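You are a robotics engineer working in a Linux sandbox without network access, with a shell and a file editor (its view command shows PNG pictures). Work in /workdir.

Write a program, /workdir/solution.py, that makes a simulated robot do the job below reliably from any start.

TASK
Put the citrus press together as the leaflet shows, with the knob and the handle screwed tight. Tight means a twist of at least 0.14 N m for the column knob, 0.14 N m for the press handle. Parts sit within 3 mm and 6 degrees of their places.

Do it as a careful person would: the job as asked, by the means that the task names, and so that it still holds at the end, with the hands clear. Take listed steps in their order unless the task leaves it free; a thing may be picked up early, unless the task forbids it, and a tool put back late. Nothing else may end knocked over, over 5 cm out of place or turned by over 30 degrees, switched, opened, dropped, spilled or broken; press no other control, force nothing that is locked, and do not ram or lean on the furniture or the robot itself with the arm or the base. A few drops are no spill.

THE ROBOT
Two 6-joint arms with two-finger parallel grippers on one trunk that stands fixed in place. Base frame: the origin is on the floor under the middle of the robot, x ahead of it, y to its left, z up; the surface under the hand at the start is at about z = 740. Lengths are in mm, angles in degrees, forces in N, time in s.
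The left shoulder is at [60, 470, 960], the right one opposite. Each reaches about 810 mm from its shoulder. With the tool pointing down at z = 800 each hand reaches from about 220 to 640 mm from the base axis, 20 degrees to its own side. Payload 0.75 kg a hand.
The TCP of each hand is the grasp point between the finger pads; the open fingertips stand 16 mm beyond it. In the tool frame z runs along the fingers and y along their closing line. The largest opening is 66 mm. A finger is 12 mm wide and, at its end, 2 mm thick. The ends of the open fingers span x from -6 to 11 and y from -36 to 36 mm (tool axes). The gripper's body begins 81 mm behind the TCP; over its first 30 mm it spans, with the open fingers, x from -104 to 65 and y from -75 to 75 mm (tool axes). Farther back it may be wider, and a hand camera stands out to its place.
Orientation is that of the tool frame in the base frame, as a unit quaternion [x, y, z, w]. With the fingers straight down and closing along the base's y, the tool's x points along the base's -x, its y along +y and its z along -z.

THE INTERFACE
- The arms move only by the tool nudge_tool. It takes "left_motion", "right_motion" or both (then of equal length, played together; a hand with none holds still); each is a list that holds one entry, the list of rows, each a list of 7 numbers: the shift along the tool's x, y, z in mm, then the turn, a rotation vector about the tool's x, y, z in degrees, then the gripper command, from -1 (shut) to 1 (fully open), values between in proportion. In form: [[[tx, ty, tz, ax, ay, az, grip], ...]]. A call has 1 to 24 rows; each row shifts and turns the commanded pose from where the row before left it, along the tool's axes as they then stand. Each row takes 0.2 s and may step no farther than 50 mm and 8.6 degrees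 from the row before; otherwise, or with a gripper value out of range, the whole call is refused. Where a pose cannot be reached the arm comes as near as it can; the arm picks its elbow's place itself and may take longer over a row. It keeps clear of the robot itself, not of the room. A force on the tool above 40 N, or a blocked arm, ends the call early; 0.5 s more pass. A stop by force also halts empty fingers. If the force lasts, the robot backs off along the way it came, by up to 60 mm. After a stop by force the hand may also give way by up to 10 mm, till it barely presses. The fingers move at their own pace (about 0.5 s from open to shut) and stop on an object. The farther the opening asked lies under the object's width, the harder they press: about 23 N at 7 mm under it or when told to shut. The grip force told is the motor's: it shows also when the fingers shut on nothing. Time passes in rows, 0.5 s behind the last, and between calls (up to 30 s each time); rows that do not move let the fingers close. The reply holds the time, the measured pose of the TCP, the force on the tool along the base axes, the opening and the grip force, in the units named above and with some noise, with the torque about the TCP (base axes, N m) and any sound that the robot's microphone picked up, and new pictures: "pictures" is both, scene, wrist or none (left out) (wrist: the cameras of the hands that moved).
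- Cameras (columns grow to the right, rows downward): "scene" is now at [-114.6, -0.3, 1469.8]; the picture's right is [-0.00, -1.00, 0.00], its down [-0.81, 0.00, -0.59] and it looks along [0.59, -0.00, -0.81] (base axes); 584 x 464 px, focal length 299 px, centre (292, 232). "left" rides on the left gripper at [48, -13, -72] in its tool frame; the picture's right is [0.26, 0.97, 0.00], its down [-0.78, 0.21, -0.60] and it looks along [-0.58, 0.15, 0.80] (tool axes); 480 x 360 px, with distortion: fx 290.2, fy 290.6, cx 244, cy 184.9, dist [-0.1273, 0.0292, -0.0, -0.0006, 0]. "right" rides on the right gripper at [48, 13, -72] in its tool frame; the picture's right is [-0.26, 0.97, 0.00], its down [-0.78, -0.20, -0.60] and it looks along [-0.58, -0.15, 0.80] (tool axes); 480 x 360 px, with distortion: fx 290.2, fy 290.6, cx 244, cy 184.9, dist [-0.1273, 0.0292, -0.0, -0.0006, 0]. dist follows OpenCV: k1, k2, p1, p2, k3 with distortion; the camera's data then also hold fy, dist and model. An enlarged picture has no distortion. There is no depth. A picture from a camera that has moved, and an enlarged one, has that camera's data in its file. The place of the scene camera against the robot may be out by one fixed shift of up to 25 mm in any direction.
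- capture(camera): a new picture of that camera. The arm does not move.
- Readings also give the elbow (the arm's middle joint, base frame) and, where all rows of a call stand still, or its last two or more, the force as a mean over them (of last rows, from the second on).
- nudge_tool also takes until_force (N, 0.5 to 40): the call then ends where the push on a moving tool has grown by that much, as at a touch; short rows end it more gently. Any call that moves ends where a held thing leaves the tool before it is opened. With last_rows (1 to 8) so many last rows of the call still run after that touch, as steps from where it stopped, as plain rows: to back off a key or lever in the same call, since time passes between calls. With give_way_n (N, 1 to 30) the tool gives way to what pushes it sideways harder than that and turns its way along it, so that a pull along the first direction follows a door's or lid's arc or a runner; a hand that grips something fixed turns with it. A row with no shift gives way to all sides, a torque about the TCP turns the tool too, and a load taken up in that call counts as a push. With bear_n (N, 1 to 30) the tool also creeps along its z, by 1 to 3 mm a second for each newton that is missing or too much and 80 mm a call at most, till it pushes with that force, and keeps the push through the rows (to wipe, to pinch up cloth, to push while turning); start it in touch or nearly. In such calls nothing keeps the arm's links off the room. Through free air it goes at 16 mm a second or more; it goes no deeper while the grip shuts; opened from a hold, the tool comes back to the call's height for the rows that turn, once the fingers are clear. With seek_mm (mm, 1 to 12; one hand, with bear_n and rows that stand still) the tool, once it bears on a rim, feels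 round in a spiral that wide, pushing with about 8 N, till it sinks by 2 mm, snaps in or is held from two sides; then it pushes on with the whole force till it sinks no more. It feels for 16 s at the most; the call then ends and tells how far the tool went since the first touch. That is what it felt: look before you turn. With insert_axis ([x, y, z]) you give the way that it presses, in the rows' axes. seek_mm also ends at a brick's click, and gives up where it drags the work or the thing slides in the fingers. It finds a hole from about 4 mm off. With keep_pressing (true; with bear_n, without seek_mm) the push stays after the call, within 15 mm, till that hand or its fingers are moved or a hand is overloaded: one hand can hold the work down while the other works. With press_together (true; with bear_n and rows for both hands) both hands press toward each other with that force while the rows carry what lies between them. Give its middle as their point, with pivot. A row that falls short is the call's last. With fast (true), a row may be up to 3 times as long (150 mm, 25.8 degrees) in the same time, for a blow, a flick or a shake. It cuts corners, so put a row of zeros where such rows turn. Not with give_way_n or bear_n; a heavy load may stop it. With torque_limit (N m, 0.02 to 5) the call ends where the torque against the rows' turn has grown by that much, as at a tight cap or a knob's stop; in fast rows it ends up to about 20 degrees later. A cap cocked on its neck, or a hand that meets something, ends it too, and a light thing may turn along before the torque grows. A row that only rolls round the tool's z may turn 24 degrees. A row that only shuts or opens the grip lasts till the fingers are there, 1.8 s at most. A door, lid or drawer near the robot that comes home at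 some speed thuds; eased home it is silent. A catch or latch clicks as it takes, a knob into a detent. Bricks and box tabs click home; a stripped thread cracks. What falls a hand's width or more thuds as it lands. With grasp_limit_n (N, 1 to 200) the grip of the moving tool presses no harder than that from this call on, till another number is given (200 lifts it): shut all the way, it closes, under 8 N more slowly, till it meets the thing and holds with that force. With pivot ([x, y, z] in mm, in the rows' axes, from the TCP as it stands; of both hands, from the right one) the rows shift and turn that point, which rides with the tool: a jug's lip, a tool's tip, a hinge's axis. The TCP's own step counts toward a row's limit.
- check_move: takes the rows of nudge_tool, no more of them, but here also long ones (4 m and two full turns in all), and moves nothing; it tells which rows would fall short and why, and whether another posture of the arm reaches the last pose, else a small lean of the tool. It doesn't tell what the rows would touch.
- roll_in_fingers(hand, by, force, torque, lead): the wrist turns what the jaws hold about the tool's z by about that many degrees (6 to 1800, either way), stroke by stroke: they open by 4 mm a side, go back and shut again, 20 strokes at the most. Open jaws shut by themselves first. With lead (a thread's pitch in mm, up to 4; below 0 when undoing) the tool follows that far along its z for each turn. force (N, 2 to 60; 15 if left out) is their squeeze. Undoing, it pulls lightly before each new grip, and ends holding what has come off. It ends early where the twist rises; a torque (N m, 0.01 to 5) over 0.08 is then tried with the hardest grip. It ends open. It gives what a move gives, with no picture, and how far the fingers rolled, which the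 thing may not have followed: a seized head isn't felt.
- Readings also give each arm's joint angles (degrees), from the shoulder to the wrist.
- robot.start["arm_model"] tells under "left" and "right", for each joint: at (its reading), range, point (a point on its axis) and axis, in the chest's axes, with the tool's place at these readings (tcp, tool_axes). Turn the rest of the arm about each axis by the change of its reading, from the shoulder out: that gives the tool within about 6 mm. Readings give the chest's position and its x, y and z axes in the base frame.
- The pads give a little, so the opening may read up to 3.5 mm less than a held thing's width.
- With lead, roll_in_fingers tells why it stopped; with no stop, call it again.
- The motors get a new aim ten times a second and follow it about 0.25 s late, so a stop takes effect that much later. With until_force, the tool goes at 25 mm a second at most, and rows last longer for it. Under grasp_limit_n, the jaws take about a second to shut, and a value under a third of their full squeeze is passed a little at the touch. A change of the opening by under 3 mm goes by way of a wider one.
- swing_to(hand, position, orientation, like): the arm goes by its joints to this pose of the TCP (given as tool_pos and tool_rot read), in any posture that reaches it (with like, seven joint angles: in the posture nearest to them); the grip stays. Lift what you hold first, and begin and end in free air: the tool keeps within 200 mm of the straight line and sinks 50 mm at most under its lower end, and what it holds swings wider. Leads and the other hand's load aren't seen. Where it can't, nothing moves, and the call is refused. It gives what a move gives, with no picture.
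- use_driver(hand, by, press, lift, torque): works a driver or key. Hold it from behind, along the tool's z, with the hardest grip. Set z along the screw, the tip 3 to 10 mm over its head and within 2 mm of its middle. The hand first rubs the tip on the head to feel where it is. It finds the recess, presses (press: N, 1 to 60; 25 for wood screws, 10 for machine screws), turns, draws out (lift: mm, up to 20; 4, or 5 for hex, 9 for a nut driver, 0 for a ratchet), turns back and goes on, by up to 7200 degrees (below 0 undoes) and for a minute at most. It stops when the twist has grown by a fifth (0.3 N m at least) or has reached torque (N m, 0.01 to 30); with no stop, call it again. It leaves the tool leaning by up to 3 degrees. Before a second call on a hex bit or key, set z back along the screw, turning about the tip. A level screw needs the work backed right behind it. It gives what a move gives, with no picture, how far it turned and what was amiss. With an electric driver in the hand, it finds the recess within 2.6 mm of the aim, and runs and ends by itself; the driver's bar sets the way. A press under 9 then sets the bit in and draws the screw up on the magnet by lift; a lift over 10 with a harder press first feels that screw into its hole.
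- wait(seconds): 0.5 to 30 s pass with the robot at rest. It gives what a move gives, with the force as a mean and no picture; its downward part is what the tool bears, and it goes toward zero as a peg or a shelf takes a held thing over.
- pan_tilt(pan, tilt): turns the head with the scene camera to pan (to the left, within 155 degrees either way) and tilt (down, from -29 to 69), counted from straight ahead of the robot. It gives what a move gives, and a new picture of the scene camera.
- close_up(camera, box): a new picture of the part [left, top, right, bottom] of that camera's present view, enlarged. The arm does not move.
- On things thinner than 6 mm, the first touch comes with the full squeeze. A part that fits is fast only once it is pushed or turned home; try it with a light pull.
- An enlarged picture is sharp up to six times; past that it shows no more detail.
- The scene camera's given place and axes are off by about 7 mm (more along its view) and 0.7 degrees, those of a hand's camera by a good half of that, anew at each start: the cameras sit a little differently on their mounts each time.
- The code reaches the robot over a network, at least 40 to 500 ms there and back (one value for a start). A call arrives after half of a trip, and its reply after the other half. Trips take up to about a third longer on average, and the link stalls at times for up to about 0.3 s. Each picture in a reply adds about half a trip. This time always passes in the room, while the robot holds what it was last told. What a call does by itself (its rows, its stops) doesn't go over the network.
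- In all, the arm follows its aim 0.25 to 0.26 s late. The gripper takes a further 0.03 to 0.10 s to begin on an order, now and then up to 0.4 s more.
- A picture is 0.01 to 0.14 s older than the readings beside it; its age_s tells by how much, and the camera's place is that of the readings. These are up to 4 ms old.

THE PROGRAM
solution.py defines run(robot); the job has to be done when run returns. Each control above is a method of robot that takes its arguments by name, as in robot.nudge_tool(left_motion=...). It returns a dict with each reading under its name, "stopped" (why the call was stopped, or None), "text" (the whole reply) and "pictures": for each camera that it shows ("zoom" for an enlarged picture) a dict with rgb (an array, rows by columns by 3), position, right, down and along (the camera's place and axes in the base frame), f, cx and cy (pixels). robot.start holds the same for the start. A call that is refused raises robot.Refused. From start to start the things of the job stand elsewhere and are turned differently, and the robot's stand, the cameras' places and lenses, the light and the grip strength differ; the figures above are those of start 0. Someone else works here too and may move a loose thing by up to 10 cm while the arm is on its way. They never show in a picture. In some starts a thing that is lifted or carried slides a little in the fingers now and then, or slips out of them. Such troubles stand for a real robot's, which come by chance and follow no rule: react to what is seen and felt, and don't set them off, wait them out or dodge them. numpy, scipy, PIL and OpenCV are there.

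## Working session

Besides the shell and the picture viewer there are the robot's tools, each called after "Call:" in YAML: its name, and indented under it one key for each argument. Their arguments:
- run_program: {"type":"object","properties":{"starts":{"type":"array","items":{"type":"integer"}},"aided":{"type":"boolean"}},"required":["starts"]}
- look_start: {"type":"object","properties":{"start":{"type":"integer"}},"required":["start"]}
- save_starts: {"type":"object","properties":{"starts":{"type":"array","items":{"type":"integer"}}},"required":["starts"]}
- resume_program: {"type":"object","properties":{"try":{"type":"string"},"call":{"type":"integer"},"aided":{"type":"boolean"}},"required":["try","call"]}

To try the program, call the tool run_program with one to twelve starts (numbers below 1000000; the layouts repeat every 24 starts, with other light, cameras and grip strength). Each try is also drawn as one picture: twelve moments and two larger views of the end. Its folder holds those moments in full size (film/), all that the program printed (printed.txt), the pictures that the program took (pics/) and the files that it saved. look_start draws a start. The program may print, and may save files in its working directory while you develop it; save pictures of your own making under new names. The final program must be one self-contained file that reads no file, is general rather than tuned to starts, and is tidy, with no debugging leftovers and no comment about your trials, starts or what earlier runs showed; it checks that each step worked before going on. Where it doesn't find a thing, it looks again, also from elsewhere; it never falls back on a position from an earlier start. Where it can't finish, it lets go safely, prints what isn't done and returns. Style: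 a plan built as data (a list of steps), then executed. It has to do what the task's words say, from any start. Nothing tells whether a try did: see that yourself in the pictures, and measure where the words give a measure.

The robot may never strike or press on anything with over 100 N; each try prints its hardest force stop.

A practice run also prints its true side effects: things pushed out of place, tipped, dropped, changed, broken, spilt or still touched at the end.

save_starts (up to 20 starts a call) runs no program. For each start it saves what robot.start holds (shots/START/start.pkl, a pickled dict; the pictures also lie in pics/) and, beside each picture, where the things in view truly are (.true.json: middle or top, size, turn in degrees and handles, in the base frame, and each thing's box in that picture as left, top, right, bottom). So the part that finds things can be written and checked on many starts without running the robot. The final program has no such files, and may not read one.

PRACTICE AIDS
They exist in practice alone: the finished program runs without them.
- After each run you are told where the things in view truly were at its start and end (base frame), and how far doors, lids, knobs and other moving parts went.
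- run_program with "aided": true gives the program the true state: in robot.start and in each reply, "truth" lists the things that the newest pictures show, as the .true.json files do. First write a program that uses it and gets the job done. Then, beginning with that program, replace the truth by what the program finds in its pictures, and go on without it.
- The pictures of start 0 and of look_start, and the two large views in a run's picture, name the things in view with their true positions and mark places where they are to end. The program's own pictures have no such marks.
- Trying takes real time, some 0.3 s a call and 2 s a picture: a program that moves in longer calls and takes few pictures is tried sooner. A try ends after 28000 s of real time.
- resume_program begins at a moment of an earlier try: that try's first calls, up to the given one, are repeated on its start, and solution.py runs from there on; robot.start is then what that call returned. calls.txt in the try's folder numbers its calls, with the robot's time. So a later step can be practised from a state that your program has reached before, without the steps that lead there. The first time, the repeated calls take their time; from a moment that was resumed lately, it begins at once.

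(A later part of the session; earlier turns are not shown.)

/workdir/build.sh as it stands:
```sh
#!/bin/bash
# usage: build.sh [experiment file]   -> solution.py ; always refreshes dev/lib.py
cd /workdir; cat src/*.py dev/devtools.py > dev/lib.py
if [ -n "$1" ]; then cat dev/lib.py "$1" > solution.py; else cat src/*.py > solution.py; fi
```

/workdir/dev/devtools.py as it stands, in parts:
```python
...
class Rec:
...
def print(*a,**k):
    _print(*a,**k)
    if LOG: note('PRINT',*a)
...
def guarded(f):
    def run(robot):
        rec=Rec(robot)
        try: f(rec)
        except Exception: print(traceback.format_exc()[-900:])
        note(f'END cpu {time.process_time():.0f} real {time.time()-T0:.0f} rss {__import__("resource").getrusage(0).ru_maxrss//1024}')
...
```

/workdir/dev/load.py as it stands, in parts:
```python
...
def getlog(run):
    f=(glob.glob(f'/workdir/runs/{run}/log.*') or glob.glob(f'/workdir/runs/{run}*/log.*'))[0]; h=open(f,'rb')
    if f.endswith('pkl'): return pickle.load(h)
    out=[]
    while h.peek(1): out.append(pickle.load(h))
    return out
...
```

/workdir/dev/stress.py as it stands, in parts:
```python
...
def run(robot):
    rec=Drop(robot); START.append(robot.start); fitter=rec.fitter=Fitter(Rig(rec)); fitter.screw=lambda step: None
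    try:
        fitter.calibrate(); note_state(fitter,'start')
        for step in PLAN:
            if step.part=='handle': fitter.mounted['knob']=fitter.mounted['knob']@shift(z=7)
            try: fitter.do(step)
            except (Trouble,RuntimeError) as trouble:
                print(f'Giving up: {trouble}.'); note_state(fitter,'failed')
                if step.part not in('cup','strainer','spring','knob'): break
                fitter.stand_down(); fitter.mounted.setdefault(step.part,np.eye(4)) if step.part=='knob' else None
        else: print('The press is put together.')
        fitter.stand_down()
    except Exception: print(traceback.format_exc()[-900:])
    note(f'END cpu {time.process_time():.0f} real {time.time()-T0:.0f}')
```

```bash
cd /workdir && sed -i 's/fitter=rec.fitter=Fitter(Rig(rec)); fitter.screw=lambda step: None/fitter=rec.fitter=Fitter(Rig(rec)); Fitter.screw=lambda self,step: None/; s/print(traceback.format_exc()\[-900:\])/note(traceback.format_exc()); print(traceback.format_exc()[-200:])/' dev/stress.py && sed -i 's/except Exception: print(traceback.format_exc()\[-900:\])/except Exception: note(traceback.format_exc()); print(traceback.format_exc()[-200:])/; s/^    _print(\*a,\*\*k)$/    if not str(a[0]).startswith(("With","Also")): _print(*a,**k)/' dev/devtools.py && ./build.sh dev/stress.py && cat > dev/dry.py <<'E'
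"""run the present solution.py against a log till the calls part ways"""
import sys,importlib.util,os
spec=importlib.util.spec_from_file_location('sol','/workdir/solution.py'); S=importlib.util.module_from_spec(spec); sys.modules['sol']=S; spec.loader.exec_module(S)
from load import getlog
L=getlog(sys.argv[1]); N=int(sys.argv[2])
class Stop(BaseException): pass
class R:
    class Refused(Exception): pass
    start=L[0][2]; i=0
    def __getattr__(s,name):
        def f(**k):
            if s.i>=N or s.i+1>=len(L) or L[s.i+1][0]!=name: print('parted at',s.i,name); raise Stop
            s.i+=1; return L[s.i][2]
        return f
os.system('rm -rf /workdir/tmp/rep'); os.makedirs('/workdir/tmp/rep'); os.chdir('/workdir/tmp/rep')
try: S.run(R())
except Stop: pass
E
cd dev && time python3 dry.py 031_start3 260; tail -12 ../tmp/rep/notes.txt | cut -c1-150; rm -rf ../runs/032_*/pics ../runs/032_*/film; df -h /workdir | tail -1
```

```text
parted at 198 swing_to
168 386s STATE sleeve_on
177 404s base 0.74 [ 1.57  0.05  0.09 -0.01  0.03  0.25]
177 404s survey leaf67 base72 peg 79 dryi90 hand87 brac85 head74 funn74T36 stra83 cup77 spri61 knob72 missing [] cpu 130 real 109
183 418s refit cup [76] like 67/75
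185 426s PLAN cup L18w57 0.3 [63.62 47.65 70.17 -1.5  43.89  3.46]
192 439s refit cup [62] like 55/46
192 439s approach moved [ 0.05 -0.86  0.02]
194 445s at grip [ 0.33  1.02 -0.12 -0.32  0.03 -0.02]
195 446s gap 53.6 56.7
198 453s INJECT cup lift 2 8 [327.6 -67.8 844.8] 53.6
198 453s PRINT With the cup: the left arm stopped: injected drop.
198 453s trace send < play < follow < guide < slide < lift < pick < fit_part < do
/dev/vda        252G   11G   72G  13% /
real	1m55.857s
user	2m12.354s
sys	0m1.263s
```

```bash
cd /workdir; ls; wc -l src/* solution.py; cat build.sh; cat dev/stress.py | head -120
```

```text
build.sh
dev
pics
runs
shots
solution.py
src
start0
tmp
tools_mont.py
    96 src/00_head.py
    66 src/10_chain.py
   227 src/20_view.py
   137 src/30_shape.py
    70 src/35_parts.py
   126 src/40_fit.py
   250 src/45_find.py
   197 src/50_rig.py
   345 src/55_plan.py
   217 src/60_bench.py
   411 src/70_work.py
    43 src/75_job.py
  2314 solution.py
  4499 total
#!/bin/bash
# usage: build.sh [experiment file]   -> solution.py ; always refreshes dev/lib.py
cd /workdir; cat src/*.py dev/devtools.py > dev/lib.py
if [ -n "$1" ]; then cat dev/lib.py "$1" > solution.py; else cat src/*.py > solution.py; fi
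class Drop(Rec):
    """opens the fingers for a moment in the middle of a lift or carry"""
    def __init__(s,robot):
        super().__init__(robot); s.rng=np.random.default_rng(int(abs(robot.start['left_tool_pos'][0])*1000)+SEED); s.fate={}; s.fitter=None
    def __getattr__(s,name):
        f=super().__getattr__(name)
        if name!='nudge_tool': return f
        def g(**k):
            side='left' if 'left_motion' in k else 'right'; rows=k[side+'_motion'][0]; thing=s.fitter and s.fitter.load(side)
            if not thing or rows[0][6]>-1 or len(rows)<3: return f(**k)
            stack=[x.name for x in traceback.extract_stack()]
            if thing.name not in s.fate:
                u=s.rng.random()/CHANCES[thing.name]; s.fate[thing.name]='lift' if u<.3 else 'travel' if u<.8 else 'guide' if u<1 else None
            fate=s.fate[thing.name]
            if fate is None or fate not in stack or fate=='guide' and 'mount' not in stack or fate=='travel' and s.rng.random()<.25: return f(**k)
            s.fate[thing.name]=None; n=1 if fate=='guide' else s.rng.integers(1,len(rows)+1)
            r=f(**{side+'_motion':[rows[:n]]}); gap=r[side+'_finger_gap']
            f(**{side+'_motion':[[[0]*6+[min(1,2*(gap+9)/66-1)]]*3]}); r=dict(f(**{side+'_motion':[[[0]*6+[-1]]]}))
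            note('INJECT',thing.name,fate,n,len(rows),np.array(r[side+'_tool_pos']),r[side+'_finger_gap']); r['stopped']='injected drop'; return r
        return g
SEED=0
CHANCES=dict(sleeve=.3,cup=.35,bracket=.35,funnel=.35,strainer=.35,spring=.35,head=.4,knob=.5,handle=.5)
def run(robot):
    rec=Drop(robot); START.append(robot.start); fitter=rec.fitter=Fitter(Rig(rec)); Fitter.screw=lambda self,step: None
    try:
        fitter.calibrate(); note_state(fitter,'start')
        for step in PLAN:
            if step.part=='handle': fitter.mounted['knob']=fitter.mounted['knob']@shift(z=7)
            try: fitter.do(step)
            except (Trouble,RuntimeError) as trouble:
                print(f'Giving up: {trouble}.'); note_state(fitter,'failed')
                if step.part not in('cup','strainer','spring','knob'): break
                fitter.stand_down(); fitter.mounted.setdefault(step.part,np.eye(4)) if step.part=='knob' else None
        else: print('The press is put together.')
        fitter.stand_down()
    except Exception: note(traceback.format_exc()); print(traceback.format_exc()[-200:])
    note(f'END cpu {time.process_time():.0f} real {time.time()-T0:.0f}')
```

Call:
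run_program:
  starts: [60,63,67,68,70,50,52,54,58,61,64,69]
  aided: true

```text
start 60: the program ran to its end; ended at 1622 s after 934 calls; force stops 0; side effects: none; picture: runs/033_start60/film.png
truly, at the start (base frame, mm): press base middle [440.0, 68.0, 874.0], turned -92.0 degrees; juice cup middle [321.0, -67.0, 768.0], turned -67.0 degrees; spacer sleeve middle [525.0, 322.0, 785.0], turned 72.0 degrees; ring bracket middle [415.0, 317.0, 754.0], turned -3.0 degrees; juice funnel middle [352.0, -310.0, 766.0], turned -2.0 degrees; strainer cone middle [493.0, -82.0, 761.0], turned 96.0 degrees; coil spring middle [562.0, 235.0, 777.0], turned -70.0 degrees; press head middle [542.0, 509.0, 768.0], turned -131.0 degrees; column knob middle [476.0, -341.0, 754.0], turned -165.0 degrees; press handle middle [402.0, -97.0, 789.0], turned 33.0 degrees; drying ring middle [353.0, -180.0, 760.0], turned 90.0 degrees; peg board middle [498.0, -245.0, 751.0], turned -90.0 degrees; leaflet middle [657.0, -102.0, 873.0], turned -90.0 degrees
truly, at the end (base frame, mm): press base middle [440.0, 69.0, 874.0], turned -93.0 degrees; juice cup middle [407.0, 71.0, 784.0], turned -76.0 degrees; ring bracket middle [440.0, 69.0, 859.0], turned -93.0 degrees; juice funnel middle [406.0, 71.0, 845.0], turned -116.0 degrees; strainer cone middle [405.0, 73.0, 878.0], turned 39.0 degrees; coil spring middle [501.0, 66.0, 912.0], turned -13.0 degrees; press head middle [444.0, 69.0, 976.0], turned -93.0 degrees; column knob middle [501.0, 66.0, 1018.0], turned 139.0 degrees; press handle middle [415.0, 70.0, 1047.0], turned -27.0 degrees; yellow bitters bottle middle [273.0, -810.0, 807.0], turned 6.0 degrees; green bitters bottle middle [363.0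, -810.0, 807.0], turned -6.0 degrees
The press is put together.

start 63: the program ran to its end; ended at 1329 s after 770 calls; force stops 0; side effects: none; picture: runs/033_start63/film.png
truly, at the start (base frame, mm): press base middle [461.0, 78.0, 874.0], turned -90.0 degrees; juice cup middle [327.0, -68.0, 768.0], turned 101.0 degrees; spacer sleeve middle [491.0, 204.0, 785.0], turned 92.0 degrees; ring bracket middle [584.0, 283.0, 754.0], turned -174.0 degrees; juice funnel middle [370.0, -184.0, 770.0], turned 99.0 degrees; strainer cone middle [476.0, -60.0, 761.0], turned 91.0 degrees; coil spring middle [299.0, 91.0, 777.0], turned -74.0 degrees; press head middle [393.0, 499.0, 768.0], turned -170.0 degrees; column knob middle [405.0, -287.0, 754.0], turned -73.0 degrees; press handle middle [496.0, -227.0, 801.0], turned 176.0 degrees; drying ring middle [370.0, -184.0, 760.0], turned 99.0 degrees; peg board middle [485.0, -272.0, 751.0], turned -88.0 degrees; leaflet middle [663.0, -244.0, 873.0], turned -85.0 degrees
truly, at the end (base frame, mm): press base middle [461.0, 78.0, 874.0], turned -90.0 degrees; juice cup middle [426.0, 79.0, 784.0], turned 136.0 degrees; ring bracket middle [461.0, 78.0, 859.0], turned -90.0 degrees; juice funnel middle [427.0, 78.0, 845.0], turned -137.0 degrees; strainer cone middle [426.0, 79.0, 878.0], turned 43.0 degrees; coil spring middle [521.0, 79.0, 912.0], turned -69.0 degrees; press head middle [465.0, 78.0, 976.0], turned -90.0 degrees; column knob middle [522.0, 78.0, 1018.0], turned -72.0 degrees; press handle middle [436.0, 78.0, 1047.0], turned 157.0 degrees; yellow bitters bottle middle [273.0, -810.0, 807.0], turned 6.0 degrees; green bitters bottle middle [363.0, -810.0, 807.0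], turned -6.0 degrees; red bitters bottle middle [273.0, -895.0, 807.0], turned -20.0 degrees
The press is put together.

start 67: the program ran to its end; ended at 2030 s after 1020 calls; force stops 0; side effects: none; picture: runs/033_start67/film.png
truly, at the start (base frame, mm): press base middle [405.0, 48.0, 874.0], turned -78.0 degrees; juice cup middle [311.0, -107.0, 768.0], turned 169.0 degrees; spacer sleeve middle [559.0, 212.0, 785.0], turned -28.0 degrees; ring bracket middle [328.0, 277.0, 754.0], turned -85.0 degrees; juice funnel middle [315.0, -212.0, 770.0], turned 82.0 degrees; strainer cone middle [443.0, -141.0, 761.0], turned 99.0 degrees; coil spring middle [458.0, 255.0, 777.0], turned 176.0 degrees; press head middle [425.0, 465.0, 768.0], turned 91.0 degrees; column knob middle [452.0, -385.0, 754.0], turned -18.0 degrees; press handle middle [353.0, -358.0, 789.0], turned -120.0 degrees; drying ring middle [315.0, -212.0, 760.0], turned 82.0 degrees; peg board middle [448.0, -295.0, 751.0], turned -90.0 degrees; leaflet middle [627.0, -240.0, 873.0], turned -90.0 degrees
truly, at the end (base frame, mm): press base middle [405.0, 48.0, 874.0], turned -78.0 degrees; juice cup middle [371.0, 40.0, 784.0], turned -43.0 degrees; ring bracket middle [405.0, 48.0, 859.0], turned -78.0 degrees; juice funnel middle [371.0, 40.0, 845.0], turned 78.0 degrees; strainer cone middle [371.0, 40.0, 878.0], turned -158.0 degrees; press head middle [409.0, 49.0, 976.0], turned -78.0 degrees; column knob middle [464.0, 60.0, 1018.0], turned 15.0 degrees; press handle middle [709.0, 617.0, 753.0], turned -135.0 degrees; blue glass cloth middle [208.0, 814.0, 755.0]; yellow bitters bottle middle [223.0, -860.0, 807.0], turned 6.0 degrees; green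 bitters bottle middle [313.0, -860.0, 807.0], turned -6.0 degrees
Giving up: same trouble 4 times.

start 68: the program ran to its end; ended at 1834 s after 1066 calls; force stops 0; side effects: none; picture: runs/033_start68/film.png
truly, at the start (base frame, mm): press base middle [411.0, 34.0, 874.0], turned -95.0 degrees; juice cup middle [343.0, -335.0, 768.0], turned -74.0 degrees; spacer sleeve middle [577.0, 142.0, 785.0], turned 47.0 degrees; ring bracket middle [615.0, 368.0, 754.0], turned -163.0 degrees; juice funnel middle [356.0, -129.0, 766.0], turned -111.0 degrees; strainer cone middle [510.0, -148.0, 761.0], turned 92.0 degrees; coil spring middle [460.0, 224.0, 777.0], turned -154.0 degrees; press head middle [378.0, 461.0, 768.0], turned 162.0 degrees; column knob middle [470.0, -276.0, 766.0], turned 131.0 degrees; press handle middle [495.0, -392.0, 789.0], turned -41.0 degrees; drying ring middle [353.0, -230.0, 760.0], turned 90.0 degrees; peg board middle [502.0, -292.0, 751.0], turned -93.0 degrees; leaflet middle [676.0, -257.0, 873.0], turned -90.0 degrees
truly, at the end (base frame, mm): press base middle [411.0, 34.0, 874.0], turned -95.0 degrees; juice cup middle [377.0, 36.0, 784.0], turned 118.0 degrees; ring bracket middle [411.0, 34.0, 859.0], turned -95.0 degrees; juice funnel middle [377.0, 36.0, 844.0], turned 6.0 degrees; strainer cone middle [377.0, 37.0, 878.0], turned 161.0 degrees; coil spring middle [472.0, 29.0, 912.0], turned -60.0 degrees; press head middle [415.0, 34.0, 977.0], turned -95.0 degrees; column knob middle [471.0, 29.0, 1018.0], turned 8.0 degrees; press handle middle [386.0, 36.0, 1047.0], turned 99.0 degrees; yellow bitters bottle middle [273.0, -860.0, 807.0], turned 6.0 degrees; blue glass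 cloth middle [258.0, 814.0, 755.0]; green bitters bottle middle [363.0, -860.0, 807.0], turned -6.0 degrees
The press is put together.

start 70: the program ran to its end; ended at 1625 s after 881 calls; force stops 0; side effects: none; picture: runs/033_start70/film.png
truly, at the start (base frame, mm): press base middle [483.0, 29.0, 874.0], turned -81.0 degrees; juice cup middle [455.0, 262.0, 768.0], turned 48.0 degrees; spacer sleeve middle [565.0, 167.0, 785.0], turned -150.0 degrees; ring bracket middle [694.0, 190.0, 754.0], turned 90.0 degrees; juice funnel middle [406.0, -134.0, 770.0], turned 100.0 degrees; strainer cone middle [397.0, -294.0, 761.0], turned -73.0 degrees; coil spring middle [427.0, 179.0, 777.0], turned -12.0 degrees; press head middle [558.0, 399.0, 768.0], turned -108.0 degrees; column knob middle [579.0, -147.0, 766.0], turned 98.0 degrees; press handle middle [584.0, -236.0, 789.0], turned -177.0 degrees; drying ring middle [406.0, -134.0, 760.0], turned 100.0 degrees; peg board middle [546.0, -160.0, 751.0], turned -102.0 degrees; leaflet middle [727.0, -190.0, 873.0], turned -90.0 degrees
truly, at the end (base frame, mm): press base middle [484.0, 28.0, 874.0], turned -81.0 degrees; juice cup middle [451.0, 24.0, 784.0], turned -123.0 degrees; ring bracket middle [483.0, 28.0, 859.0], turned -81.0 degrees; juice funnel middle [449.0, 22.0, 844.0], turned -167.0 degrees; strainer cone middle [449.0, 22.0, 878.0], turned -141.0 degrees; coil spring middle [543.0, 37.0, 912.0], turned 53.0 degrees; press head middle [487.0, 29.0, 977.0], turned -81.0 degrees; column knob middle [543.0, 38.0, 1018.0], turned 157.0 degrees; press handle middle [458.0, 24.0, 1047.0], turned -170.0 degrees; yellow bitters bottle middle [323.0, -810.0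, 807.0], turned 7.0 degrees; green bitters bottle middle [413.0, -810.0, 807.0], turned -6.0 degrees
The press is put together.

start 50: the program ran to its end; ended at 2027 s after 947 calls; force stops 0; side effects: none; picture: runs/033_start50/film.png
truly, at the start (base frame, mm): press base middle [454.0, -52.0, 874.0], turned -90.0 degrees; juice cup middle [294.0, -82.0, 768.0], turned -175.0 degrees; spacer sleeve middle [295.0, 13.0, 785.0], turned -152.0 degrees; ring bracket middle [428.0, 127.0, 754.0], turned -103.0 degrees; juice funnel middle [342.0, -408.0, 766.0], turned -150.0 degrees; strainer cone middle [517.0, -189.0, 761.0], turned 90.0 degrees; coil spring middle [571.0, 239.0, 777.0], turned -70.0 degrees; press head middle [501.0, 416.0, 768.0], turned -93.0 degrees; column knob middle [486.0, -286.0, 766.0], turned -160.0 degrees; press handle middle [491.0, -448.0, 789.0], turned -82.0 degrees; drying ring middle [353.0, -280.0, 760.0], turned 90.0 degrees; peg board middle [482.0, -348.0, 751.0], turned -92.0 degrees
truly, at the end (base frame, mm): press base middle [454.0, -52.0, 874.0], turned -90.0 degrees; juice cup middle [420.0, -52.0, 784.0], turned -173.0 degrees; spacer sleeve middle [515.0, -52.0, 801.0], turned 90.0 degrees; ring bracket middle [453.0, -52.0, 859.0], turned -90.0 degrees; juice funnel middle [420.0, -53.0, 845.0], turned 108.0 degrees; strainer cone middle [419.0, -52.0, 878.0], turned 179.0 degrees; coil spring middle [514.0, -52.0, 912.0], turned -119.0 degrees; press head middle [457.0, -52.0, 976.0], turned -90.0 degrees; column knob middle [514.0, -52.0, 1018.0], turned -68.0 degrees; press handle middle [428.0, -52.0, 1047.0], turned 138.0 degrees; blue glass cloth middle [257.0, 764.0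, 755.0]; drying ring middle [349.0, -278.0, 760.0], turned 92.0 degrees
The press is put together.

start 52: the program ran to its end; ended at 1516 s after 905 calls; force stops 0; side effects: none; picture: runs/033_start52/film.png
truly, at the start (base frame, mm): press base middle [476.0, 68.0, 874.0], turned -173.0 degrees; juice cup middle [355.0, -111.0, 768.0], turned 84.0 degrees; spacer sleeve middle [354.0, 5.0, 785.0], turned -144.0 degrees; ring bracket middle [676.0, 275.0, 754.0], turned 121.0 degrees; juice funnel middle [390.0, -212.0, 770.0], turned 85.0 degrees; strainer cone middle [562.0, -106.0, 761.0], turned -3.0 degrees; coil spring middle [630.0, 125.0, 777.0], turned -80.0 degrees; press head middle [439.0, 393.0, 768.0], turned 73.0 degrees; column knob middle [391.0, -314.0, 754.0], turned 113.0 degrees; press handle middle [593.0, -194.0, 789.0], turned 151.0 degrees; drying ring middle [390.0, -212.0, 760.0], turned 85.0 degrees; peg board middle [548.0, -295.0, 751.0], turned -90.0 degrees; leaflet middle [737.0, -201.0, 873.0], turned -90.0 degrees
truly, at the end (base frame, mm): press base middle [476.0, 68.0, 874.0], turned -172.0 degrees; juice cup middle [473.0, 103.0, 784.0], turned 55.0 degrees; spacer sleeve middle [485.0, 8.0, 801.0], turned -82.0 degrees; ring bracket middle [477.0, 69.0, 859.0], turned -172.0 degrees; juice funnel middle [472.0, 102.0, 845.0], turned -149.0 degrees; strainer cone middle [472.0, 103.0, 878.0], turned 17.0 degrees; coil spring middle [485.0, 8.0, 912.0], turned -39.0 degrees; press head middle [477.0, 65.0, 976.0], turned -172.0 degrees; column knob middle [485.0, 8.0, 1018.0], turned 83.0 degrees; press handle middle [473.0, 93.0, 1047.0], turned 142.0 degrees; blue glass cloth middle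 [308.0, 814.0, 755.0]; yellow bitters bottle middle [323.0, -860.0, 807.0], turned 6.0 degrees
The press is put together.

start 54: the program ran to its end; ended at 1679 s after 996 calls; force stops 0; side effects: none; picture: runs/033_start54/film.png
truly, at the start (base frame, mm): press base middle [501.0, -15.0, 874.0], turned -91.0 degrees; juice cup middle [323.0, -100.0, 768.0], turned 27.0 degrees; spacer sleeve middle [354.0, 46.0, 785.0], turned -73.0 degrees; ring bracket middle [599.0, 189.0, 754.0], turned 119.0 degrees; juice funnel middle [386.0, -217.0, 770.0], turned 78.0 degrees; strainer cone middle [546.0, -157.0, 761.0], turned 13.0 degrees; coil spring middle [532.0, 339.0, 777.0], turned -68.0 degrees; press head middle [398.0, 232.0, 768.0], turned 179.0 degrees; column knob middle [581.0, -352.0, 766.0], turned 18.0 degrees; press handle middle [490.0, -264.0, 789.0], turned 180.0 degrees; drying ring middle [386.0, -217.0, 760.0], turned 78.0 degrees; peg board middle [548.0, -295.0, 751.0], turned -90.0 degrees; leaflet middle [720.0, -225.0, 873.0], turned -90.0 degrees
truly, at the end (base frame, mm): press base middle [501.0, -15.0, 874.0], turned -91.0 degrees; juice cup middle [466.0, -14.0, 784.0], turned 100.0 degrees; ring bracket middle [500.0, -15.0, 859.0], turned -91.0 degrees; juice funnel middle [467.0, -14.0, 844.0], turned -179.0 degrees; strainer cone middle [466.0, -15.0, 878.0], turned 17.0 degrees; coil spring middle [561.0, -16.0, 912.0], turned -115.0 degrees; press head middle [504.0, -15.0, 977.0], turned -91.0 degrees; column knob middle [561.0, -16.0, 1018.0], turned 131.0 degrees; press handle middle [475.0, -15.0, 1047.0], turned -139.0 degrees; blue glass cloth middle [308.0, 814.0, 755.0]; yellow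 bitters bottle middle [323.0, -860.0, 807.0], turned 6.0 degrees
The press is put together.

start 58: the program ran to its end; ended at 1769 s after 912 calls; force stops 0; side effects: none; picture: runs/033_start58/film.png
truly, at the start (base frame, mm): press base middle [445.0, 111.0, 874.0], turned -88.0 degrees; juice cup middle [295.0, -331.0, 768.0], turned 107.0 degrees; spacer sleeve middle [292.0, 163.0, 785.0], turned -9.0 degrees; ring bracket middle [367.0, 293.0, 754.0], turned 53.0 degrees; juice funnel middle [311.0, -120.0, 770.0], turned 81.0 degrees; strainer cone middle [435.0, -87.0, 761.0], turned 100.0 degrees; coil spring middle [548.0, 338.0, 777.0], turned -140.0 degrees; press head middle [482.0, 525.0, 768.0], turned -118.0 degrees; column knob middle [381.0, -354.0, 754.0], turned 4.0 degrees; press handle middle [359.0, -290.0, 757.0], turned -61.0 degrees; drying ring middle [311.0, -120.0, 760.0], turned 81.0 degrees; peg board middle [426.0, -246.0, 751.0], turned -89.0 degrees; leaflet middle [606.0, -197.0, 873.0], turned -87.0 degrees
truly, at the end (base frame, mm): press base middle [445.0, 111.0, 874.0], turned -89.0 degrees; juice cup middle [412.0, 110.0, 784.0], turned -18.0 degrees; ring bracket middle [445.0, 111.0, 859.0], turned -88.0 degrees; juice funnel middle [412.0, 110.0, 844.0], turned -167.0 degrees; strainer cone middle [410.0, 110.0, 878.0], turned 76.0 degrees; coil spring middle [506.0, 112.0, 912.0], turned 108.0 degrees; press head middle [449.0, 111.0, 977.0], turned -89.0 degrees; column knob middle [506.0, 112.0, 1018.0], turned -67.0 degrees; press handle middle [420.0, 110.0, 1047.0], turned 69.0 degrees; yellow bitters bottle middle [223.0, -810.0, 807.0], turned 7.0 degrees; green bitters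 bottle middle [313.0, -810.0, 807.0], turned -6.0 degrees
The press is put together.

start 61: the program ran to its end; ended at 1815 s after 983 calls; force stops 0; side effects: none; picture: runs/033_start61/film.png
truly, at the start (base frame, mm): press base middle [431.0, 16.0, 874.0], turned -90.0 degrees; juice cup middle [458.0, 150.0, 768.0], turned 27.0 degrees; spacer sleeve middle [296.0, -104.0, 785.0], turned -179.0 degrees; ring bracket middle [593.0, 298.0, 754.0], turned 177.0 degrees; juice funnel middle [350.0, -378.0, 766.0], turned 90.0 degrees; strainer cone middle [488.0, -126.0, 761.0], turned 89.0 degrees; coil spring middle [593.0, 173.0, 777.0], turned 148.0 degrees; press head middle [395.0, 342.0, 768.0], turned 6.0 degrees; column knob middle [554.0, -214.0, 755.0], turned -87.0 degrees; press handle middle [472.0, -392.0, 789.0], turned 62.0 degrees; drying ring middle [353.0, -230.0, 760.0], turned 90.0 degrees; peg board middle [505.0, -272.0, 751.0], turned -86.0 degrees; leaflet middle [677.0, -240.0, 873.0], turned -90.0 degrees
truly, at the end (base frame, mm): press base middle [431.0, 16.0, 874.0], turned -90.0 degrees; juice cup middle [397.0, 16.0, 784.0], turned -8.0 degrees; ring bracket middle [430.0, 16.0, 859.0], turned -90.0 degrees; juice funnel middle [395.0, 16.0, 845.0], turned -125.0 degrees; strainer cone middle [395.0, 17.0, 878.0], turned 165.0 degrees; press head middle [434.0, 16.0, 976.0], turned -90.0 degrees; column knob middle [491.0, 16.0, 1018.0], turned -12.0 degrees; press handle middle [405.0, 16.0, 1047.0], turned -132.0 degrees; yellow bitters bottle middle [273.0, -860.0, 807.0], turned 6.0 degrees; blue glass cloth middle [258.0, 814.0, 755.0]; green bitters bottle middle [363.0, -860.0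, 807.0], turned -6.0 degrees
The press is put together.

start 64: the program ran to its end; ended at 4185 s after 2076 calls; force stops 0; side effects: none; picture: runs/033_start64/film.png
truly, at the start (base frame, mm): press base middle [551.0, 20.0, 874.0], turned -90.0 degrees; juice cup middle [488.0, -111.0, 768.0], turned -10.0 degrees; spacer sleeve middle [408.0, -100.0, 785.0], turned 5.0 degrees; ring bracket middle [521.0, 261.0, 754.0], turned -87.0 degrees; juice funnel middle [469.0, -358.0, 766.0], turned 23.0 degrees; strainer cone middle [601.0, -130.0, 761.0], turned 77.0 degrees; coil spring middle [403.0, 89.0, 777.0], turned -156.0 degrees; press head middle [490.0, 430.0, 768.0], turned -70.0 degrees; column knob middle [624.0, -330.0, 766.0], turned -47.0 degrees; press handle middle [634.0, -412.0, 789.0], turned -77.0 degrees; drying ring middle [453.0, -230.0, 760.0], turned 90.0 degrees; peg board middle [601.0, -293.0, 751.0], turned -95.0 degrees; leaflet middle [771.0, -175.0, 873.0], turned -93.0 degrees
truly, at the end (base frame, mm): press base middle [551.0, 20.0, 874.0], turned -90.0 degrees; ring bracket middle [550.0, 20.0, 859.0], turned -90.0 degrees; juice funnel middle [515.0, 19.0, 844.0], turned -55.0 degrees; strainer cone middle [516.0, 20.0, 878.0], turned 78.0 degrees; coil spring middle [611.0, 19.0, 912.0], turned -162.0 degrees; press head middle [554.0, 20.0, 977.0], turned -90.0 degrees; column knob middle [661.0, -405.0, 755.0], turned -128.0 degrees; press handle middle [525.0, 20.0, 1047.0], turned 1.0 degrees; blue glass cloth middle [358.0, 814.0, 755.0]; yellow bitters bottle middle [373.0, -860.0, 807.0], turned 6.0 degrees
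Giving up: same trouble 4 times.
Giving up: same trouble 4 times.
The press is put together.

start 69: the program ran to its end; ended at 1922 s after 976 calls; force stops 0; side effects: none; picture: runs/033_start69/film.png
truly, at the start (base frame, mm): press base middle [463.0, 70.0, 874.0], turned -89.0 degrees; juice cup middle [298.0, -20.0, 768.0], turned 176.0 degrees; spacer sleeve middle [403.0, -83.0, 785.0], turned -129.0 degrees; ring bracket middle [464.0, 236.0, 754.0], turned 74.0 degrees; juice funnel middle [378.0, -297.0, 766.0], turned 132.0 degrees; strainer cone middle [511.0, -73.0, 761.0], turned 120.0 degrees; coil spring middle [292.0, 66.0, 777.0], turned 20.0 degrees; press head middle [473.0, 428.0, 768.0], turned 9.0 degrees; column knob middle [531.0, -282.0, 766.0], turned 55.0 degrees; press handle middle [544.0, -360.0, 789.0], turned 25.0 degrees; drying ring middle [353.0, -180.0, 760.0], turned 90.0 degrees; peg board middle [510.0, -225.0, 751.0], turned -92.0 degrees; leaflet middle [677.0, -190.0, 873.0], turned -90.0 degrees
truly, at the end (base frame, mm): press base middle [463.0, 70.0, 874.0], turned -89.0 degrees; juice cup middle [429.0, 69.0, 784.0], turned -164.0 degrees; spacer sleeve middle [524.0, 72.0, 801.0], turned -89.0 degrees; ring bracket middle [463.0, 70.0, 859.0], turned -89.0 degrees; juice funnel middle [429.0, 69.0, 844.0], turned 0.0 degrees; strainer cone middle [428.0, 70.0, 878.0], turned 139.0 degrees; coil spring middle [523.0, 72.0, 912.0], turned 34.0 degrees; press head middle [296.0, 743.0, 763.0], turned -92.0 degrees; column knob middle [531.0, -282.0, 766.0], turned 55.0 degrees; press handle middle [544.0, -360.0, 789.0], turned 25.0 degrees; yellow bitters bottle middle [273.0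, -810.0, 807.0], turned 6.0 degrees; green bitters bottle middle [363.0, -810.0, 807.0], turned -6.0 degrees
Giving up: same trouble 4 times.
```

```bash
cd /workdir; for s in 60 63 67 68 70 50 52 54 58 61 64 69; do echo "== $s"; grep "PRINT\|INJECT" runs/033_start$s/notes.txt | cut -c1-170 | head -40; done
```

```text
== 60
263 509s INJECT bracket lift 5 8 [414.5 373.5 789.1] 0.2
263 509s PRINT With the bracket: the left arm stopped: injected drop.
270 516s PRINT Also, the bracket is not in the hand.
436 787s INJECT strainer travel 3 21 [494.9 -90.7 826.9] 0.0
436 787s PRINT With the strainer: the right arm stopped: injected drop.
444 796s PRINT Also, the strainer is not in the hand.
456 816s PRINT With the strainer: the strainer is not at its place.
645 1141s INJECT head travel 20 24 [536.3 393.1 875.2] 0.0
645 1141s PRINT With the head: the left arm stopped: injected drop.
652 1148s PRINT Also, the head is not in the hand.
665 1166s PRINT With the head: the head is not at its place.
707 1254s PRINT With the head: the hand has no room to put the head down.
718 1272s PRINT With the head: the hand has no room to put the head down.
929 1607s PRINT The press is put together.
== 63
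544 974s INJECT head travel 15 20 [489.3 371.8 895.3] 0.0
544 974s PRINT With the head: the left arm stopped: injected drop.
551 981s PRINT Also, the head is not in the hand.
564 998s PRINT With the head: the head is not at its place.
765 1312s PRINT The press is put together.
== 67
219 494s INJECT cup guide 1 7 [377.5  31.4 834.2] 0.1
219 494s PRINT With the cup: the right arm stopped: injected drop.
227 503s PRINT Also, the cup is not in the hand.
349 720s INJECT funnel travel 7 16 [ 410.  -214.9  968.9] 0.0
349 720s PRINT With the funnel: the right arm stopped: injected drop.
357 730s PRINT Also, the funnel is not in the hand.
369 756s PRINT With the funnel: the funnel is not at its place.
454 944s INJECT strainer lift 4 8 [ 457.1 -137.9  782.6] 0.0
454 944s PRINT With the strainer: the right arm stopped: injected drop.
462 953s PRINT Also, the strainer is not in the hand.
566 1171s PRINT With the spring: the left arm stopped: stopped in row 8 (left hand): the held thing left the tool; the commanded pose is now the measured one.
573 1179s PRINT Also, the spring is not in the hand.
587 1203s PRINT With the spring: the spring is not at its place.
783 1612s INJECT knob travel 7 18 [ 480.8 -319.5  824.1] 0.0
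783 1612s PRINT With the knob: the right arm stopped: injected drop.
791 1621s PRINT Also, the knob is not in the hand.
803 1640s PRINT With the knob: the knob is not at its place.
933 1879s INJECT handle guide 1 5 [ 389.1   37.3 1075.8] 0.1
933 1879s PRINT With the handle: the right arm stopped: injected drop.
941 1888s PRINT Also, the handle is not in the hand.
956 1914s PRINT With the handle: the handle is not at its place.
974 1948s PRINT With the handle: no hand has room to bring the handle to its place.
988 1972s PRINT With the handle: no hand has room to bring the handle to its place.
1004 2001s PRINT With the handle: no hand has room to bring the handle to its place.
1020 2030s PRINT With the handle: no hand has room to bring the handle to its place.
1020 2030s PRINT Giving up: same trouble 4 times.
== 68
420 798s INJECT strainer lift 8 8 [ 500.4 -130.7  793.5] 0.0
420 798s PRINT With the strainer: the right arm stopped: injected drop.
428 806s PRINT Also, the strainer is not in the hand.
665 1233s INJECT knob travel 9 16 [ 462.5 -350.8 1037.5] 0.0
665 1233s PRINT With the knob: the right arm stopped: injected drop.
673 1241s PRINT Also, the knob is not in the hand.
688 1264s PRINT With the knob: the knob is not at its place.
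871 1505s PRINT With the knob: the knob does not go on.
900 1551s PRINT With the knob: the knob or its place does not look as it should.
910 1573s PRINT With the knob: the right arm stopped: stopped in row 15 (right hand): the held thing left the tool; the commanded pose is now the measured one.
918 1581s PRINT Also, the knob is not in the hand.
1060 1819s PRINT The press is put together.
== 70
297 601s PRINT With the bracket: the hand has no room to put the bracket down.
305 612s INJECT bracket travel 12 19 [707.1 342.7 874.8] 0.0
305 612s PRINT With the bracket: the left arm stopped: injected drop.
312 620s PRINT Also, the bracket is not in the hand.
661 1254s INJECT head lift 6 8 [566.5 385.9 810.4] 0.2
661 1254s PRINT With the head: the left arm stopped: injected drop.
668 1262s PRINT Also, the head is not in the hand.
875 1607s PRINT The press is put together.
== 50
272 637s PRINT With the bracket: the left arm stopped: stopped in row 1 (left hand): the held thing left the tool; the commanded pose is now the measured one.
279 647s PRINT Also, the bracket is not in the hand.
601 1321s INJECT head travel 13 15 [ 496.7  439.  1148.7] 0.0
601 1321s PRINT With the head: the left arm stopped: injected drop.
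608 1330s PRINT Also, the head is not in the hand.
624 1358s PRINT With the head: the head is not at its place.
789 1690s INJECT handle travel 9 16 [ 478.2 -289.6  927.9] 0.0
789 1690s PRINT With the handle: the right arm stopped: injected drop.
797 1700s PRINT Also, the handle is not in the hand.
811 1729s PRINT With the handle: the handle is not at its place.
874 1881s PRINT With the handle: the handle slid in the fingers.
939 1998s PRINT The press is put together.
== 52
565 987s INJECT head travel 9 14 [516.8 310.6 876.6] 0.0
565 987s PRINT With the head: the left arm stopped: injected drop.
572 994s PRINT Also, the head is not in the hand.
585 1011s PRINT With the head: the head is not at its place.
735 1265s INJECT knob lift 6 8 [ 394.  -312.7  795.9] 0.0
735 1265s PRINT With the knob: the right arm stopped: injected drop.
743 1272s PRINT Also, the knob is not in the hand.
764 1310s PRINT With the knob: the knob is not where it was.
900 1499s PRINT The press is put together.
== 54
206 416s INJECT cup travel 5 16 [434.1 -77.5 900.8] 0.2
206 416s PRINT With the cup: the right arm stopped: injected drop.
214 424s PRINT Also, the cup is not in the hand.
228 444s PRINT With the cup: the cup is not at its place.
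454 822s INJECT funnel lift 5 8 [ 430.8 -216.5  830.9] 0.2
454 822s PRINT With the funnel: the right arm stopped: injected drop.
462 828s PRINT Also, the funnel is not in the hand.
559 986s INJECT strainer lift 6 8 [ 540.5 -168.1  782. ] 0.0
559 986s PRINT With the strainer: the right arm stopped: injected drop.
567 993s PRINT Also, the strainer is not in the hand.
670 1179s INJECT spring lift 3 8 [529.9 331.3 788.7] 34.1
670 1179s PRINT With the spring: the left arm stopped: injected drop.
820 1416s INJECT knob travel 1 11 [ 598.1 -354.4  839. ] 0.0
820 1416s PRINT With the knob: the right arm stopped: injected drop.
828 1422s PRINT Also, the knob is not in the hand.
843 1443s PRINT With the knob: the knob is not at its place.
991 1665s PRINT The press is put together.
== 58
468 949s PRINT With the strainer: the right arm stopped: stopped in row 8 (right hand): the held thing left the tool; the commanded pose is now the measured one.
476 959s PRINT Also, the strainer is not in the hand.
522 1059s INJECT strainer guide 1 6 [403.1 104.9 913. ] 0.1
522 1059s PRINT With the strainer: the right arm stopped: injected drop.
530 1069s PRINT Also, the strainer is not in the hand.
906 1751s PRINT The press is put together.
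== 61
201 440s INJECT cup lift 7 8 [460.6 148.7 815.2] 0.0
201 440s PRINT With the cup: the left arm stopped: injected drop.
208 448s PRINT Also, the cup is not in the hand.
507 972s INJECT spring lift 7 8 [593.  178.6 814.6] 34.3
507 972s PRINT With the spring: the left arm stopped: injected drop.
673 1277s PRINT With the head: the head is not at its place.
893 1670s INJECT handle travel 9 19 [ 481.9 -278.2  885.4] 0.1
893 1670s PRINT With the handle: the right arm stopped: injected drop.
901 1678s PRINT Also, the handle is not in the hand.
913 1696s PRINT With the handle: the handle is not at its place.
976 1793s PRINT The press is put together.
== 64
223 451s INJECT cup travel 9 13 [ 521.4 -148.5 1081.6] 0.0
223 451s PRINT With the cup: the right arm stopped: injected drop.
231 458s PRINT Also, the cup is not in the hand.
244 478s PRINT With the cup: the cup is not at its place.
328 686s PRINT With the cup: the cup is nowhere to be seen.
420 926s PRINT With the cup: the cup is nowhere to be seen.
512 1178s PRINT With the cup: the cup is nowhere to be seen.
617 1449s PRINT With the cup: the cup is nowhere to be seen.
617 1449s PRINT Giving up: same trouble 4 times.
647 1519s PRINT With the bracket: the left arm stopped: stopped in row 8 (left hand): the held thing left the tool; the commanded pose is now the measured one.
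654 1526s PRINT Also, the bracket is not in the hand.
763 1714s INJECT funnel guide 1 7 [468.5  23.3 922.1] 0.0
763 1714s PRINT With the funnel: the right arm stopped: injected drop.
771 1722s PRINT Also, the funnel is not in the hand.
816 1827s INJECT strainer lift 7 8 [ 636.9 -132.8  791.4] 0.0
816 1827s PRINT With the strainer: the right arm stopped: injected drop.
824 1836s PRINT Also, the strainer is not in the hand.
1022 2204s PRINT With the head: the hand has no room to put the head down.
1034 2226s PRINT With the head: the hand has no room to put the head down.
1090 2350s PRINT With the head: the head slid in the fingers.
1134 2441s PRINT With the head: the head slid in the fingers.
1170 2509s PRINT With the head: the left arm stopped: stopped in row 10 (left hand): the held thing left the tool; the commanded pose is now the measured one.
1177 2516s PRINT Also, the head is not in the hand.
1192 2556s PRINT With the head: the head is not at its place.
1254 2684s PRINT With the head: the head jams.
1292 2769s PRINT With the head: the head or its place does not look as it should.
1432 2980s PRINT With the head: the left arm cannot reach.
1433 2982s PRINT Also, the left arm cannot reach.
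1443 3004s PRINT With the head: the hand has no room to put the head down.
1563 3229s PRINT With the knob: the hand has no room to put the knob down.
1571 3239s INJECT knob travel 1 5 [ 626.  -355.4  843. ] 0.1
1571 3239s PRINT With the knob: the right arm stopped: injected drop.
1579 3246s PRINT Also, the knob is not in the hand.
1594 3280s PRINT With the knob: the knob is not at its place.
1722 3522s PRINT With the knob: the knob is nowhere to be seen.
1795 3659s PRINT With the knob: the knob is nowhere to be seen.
1898 3868s PRINT With the knob: the knob is nowhere to be seen.
2007 4074s PRINT With the knob: the knob is nowhere to be seen.
2007 4074s PRINT Giving up: same trouble 4 times.
2070 4168s PRINT The press is put together.
== 69
408 784s INJECT funnel guide 1 7 [383.6  70.6 919.4] 0.0
408 784s PRINT With the funnel: the right arm stopped: injected drop.
416 792s PRINT Also, the funnel is not in the hand.
459 877s INJECT strainer lift 8 8 [502.7 -73.8 788.3] 0.0
459 877s PRINT With the strainer: the right arm stopped: injected drop.
467 886s PRINT Also, the strainer is not in the hand.
643 1219s INJECT head lift 4 8 [472.5 430.8 794.4] 23.5
643 1219s PRINT With the head: the left arm stopped: injected drop.
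651 1233s PRINT With the head: the left arm stopped: stopped in row 16 (left hand): the held thing left the tool; the commanded pose is now the measured one.
658 1241s PRINT Also, the head is not in the hand.
740 1407s PRINT With the head: the head is nowhere to be seen.
824 1591s PRINT With the head: the head is nowhere to be seen.
899 1751s PRINT With the head: the head is nowhere to be seen.
974 1916s PRINT With the head: the head is nowhere to be seen.
974 1916s PRINT Giving up: same trouble 4 times.
```

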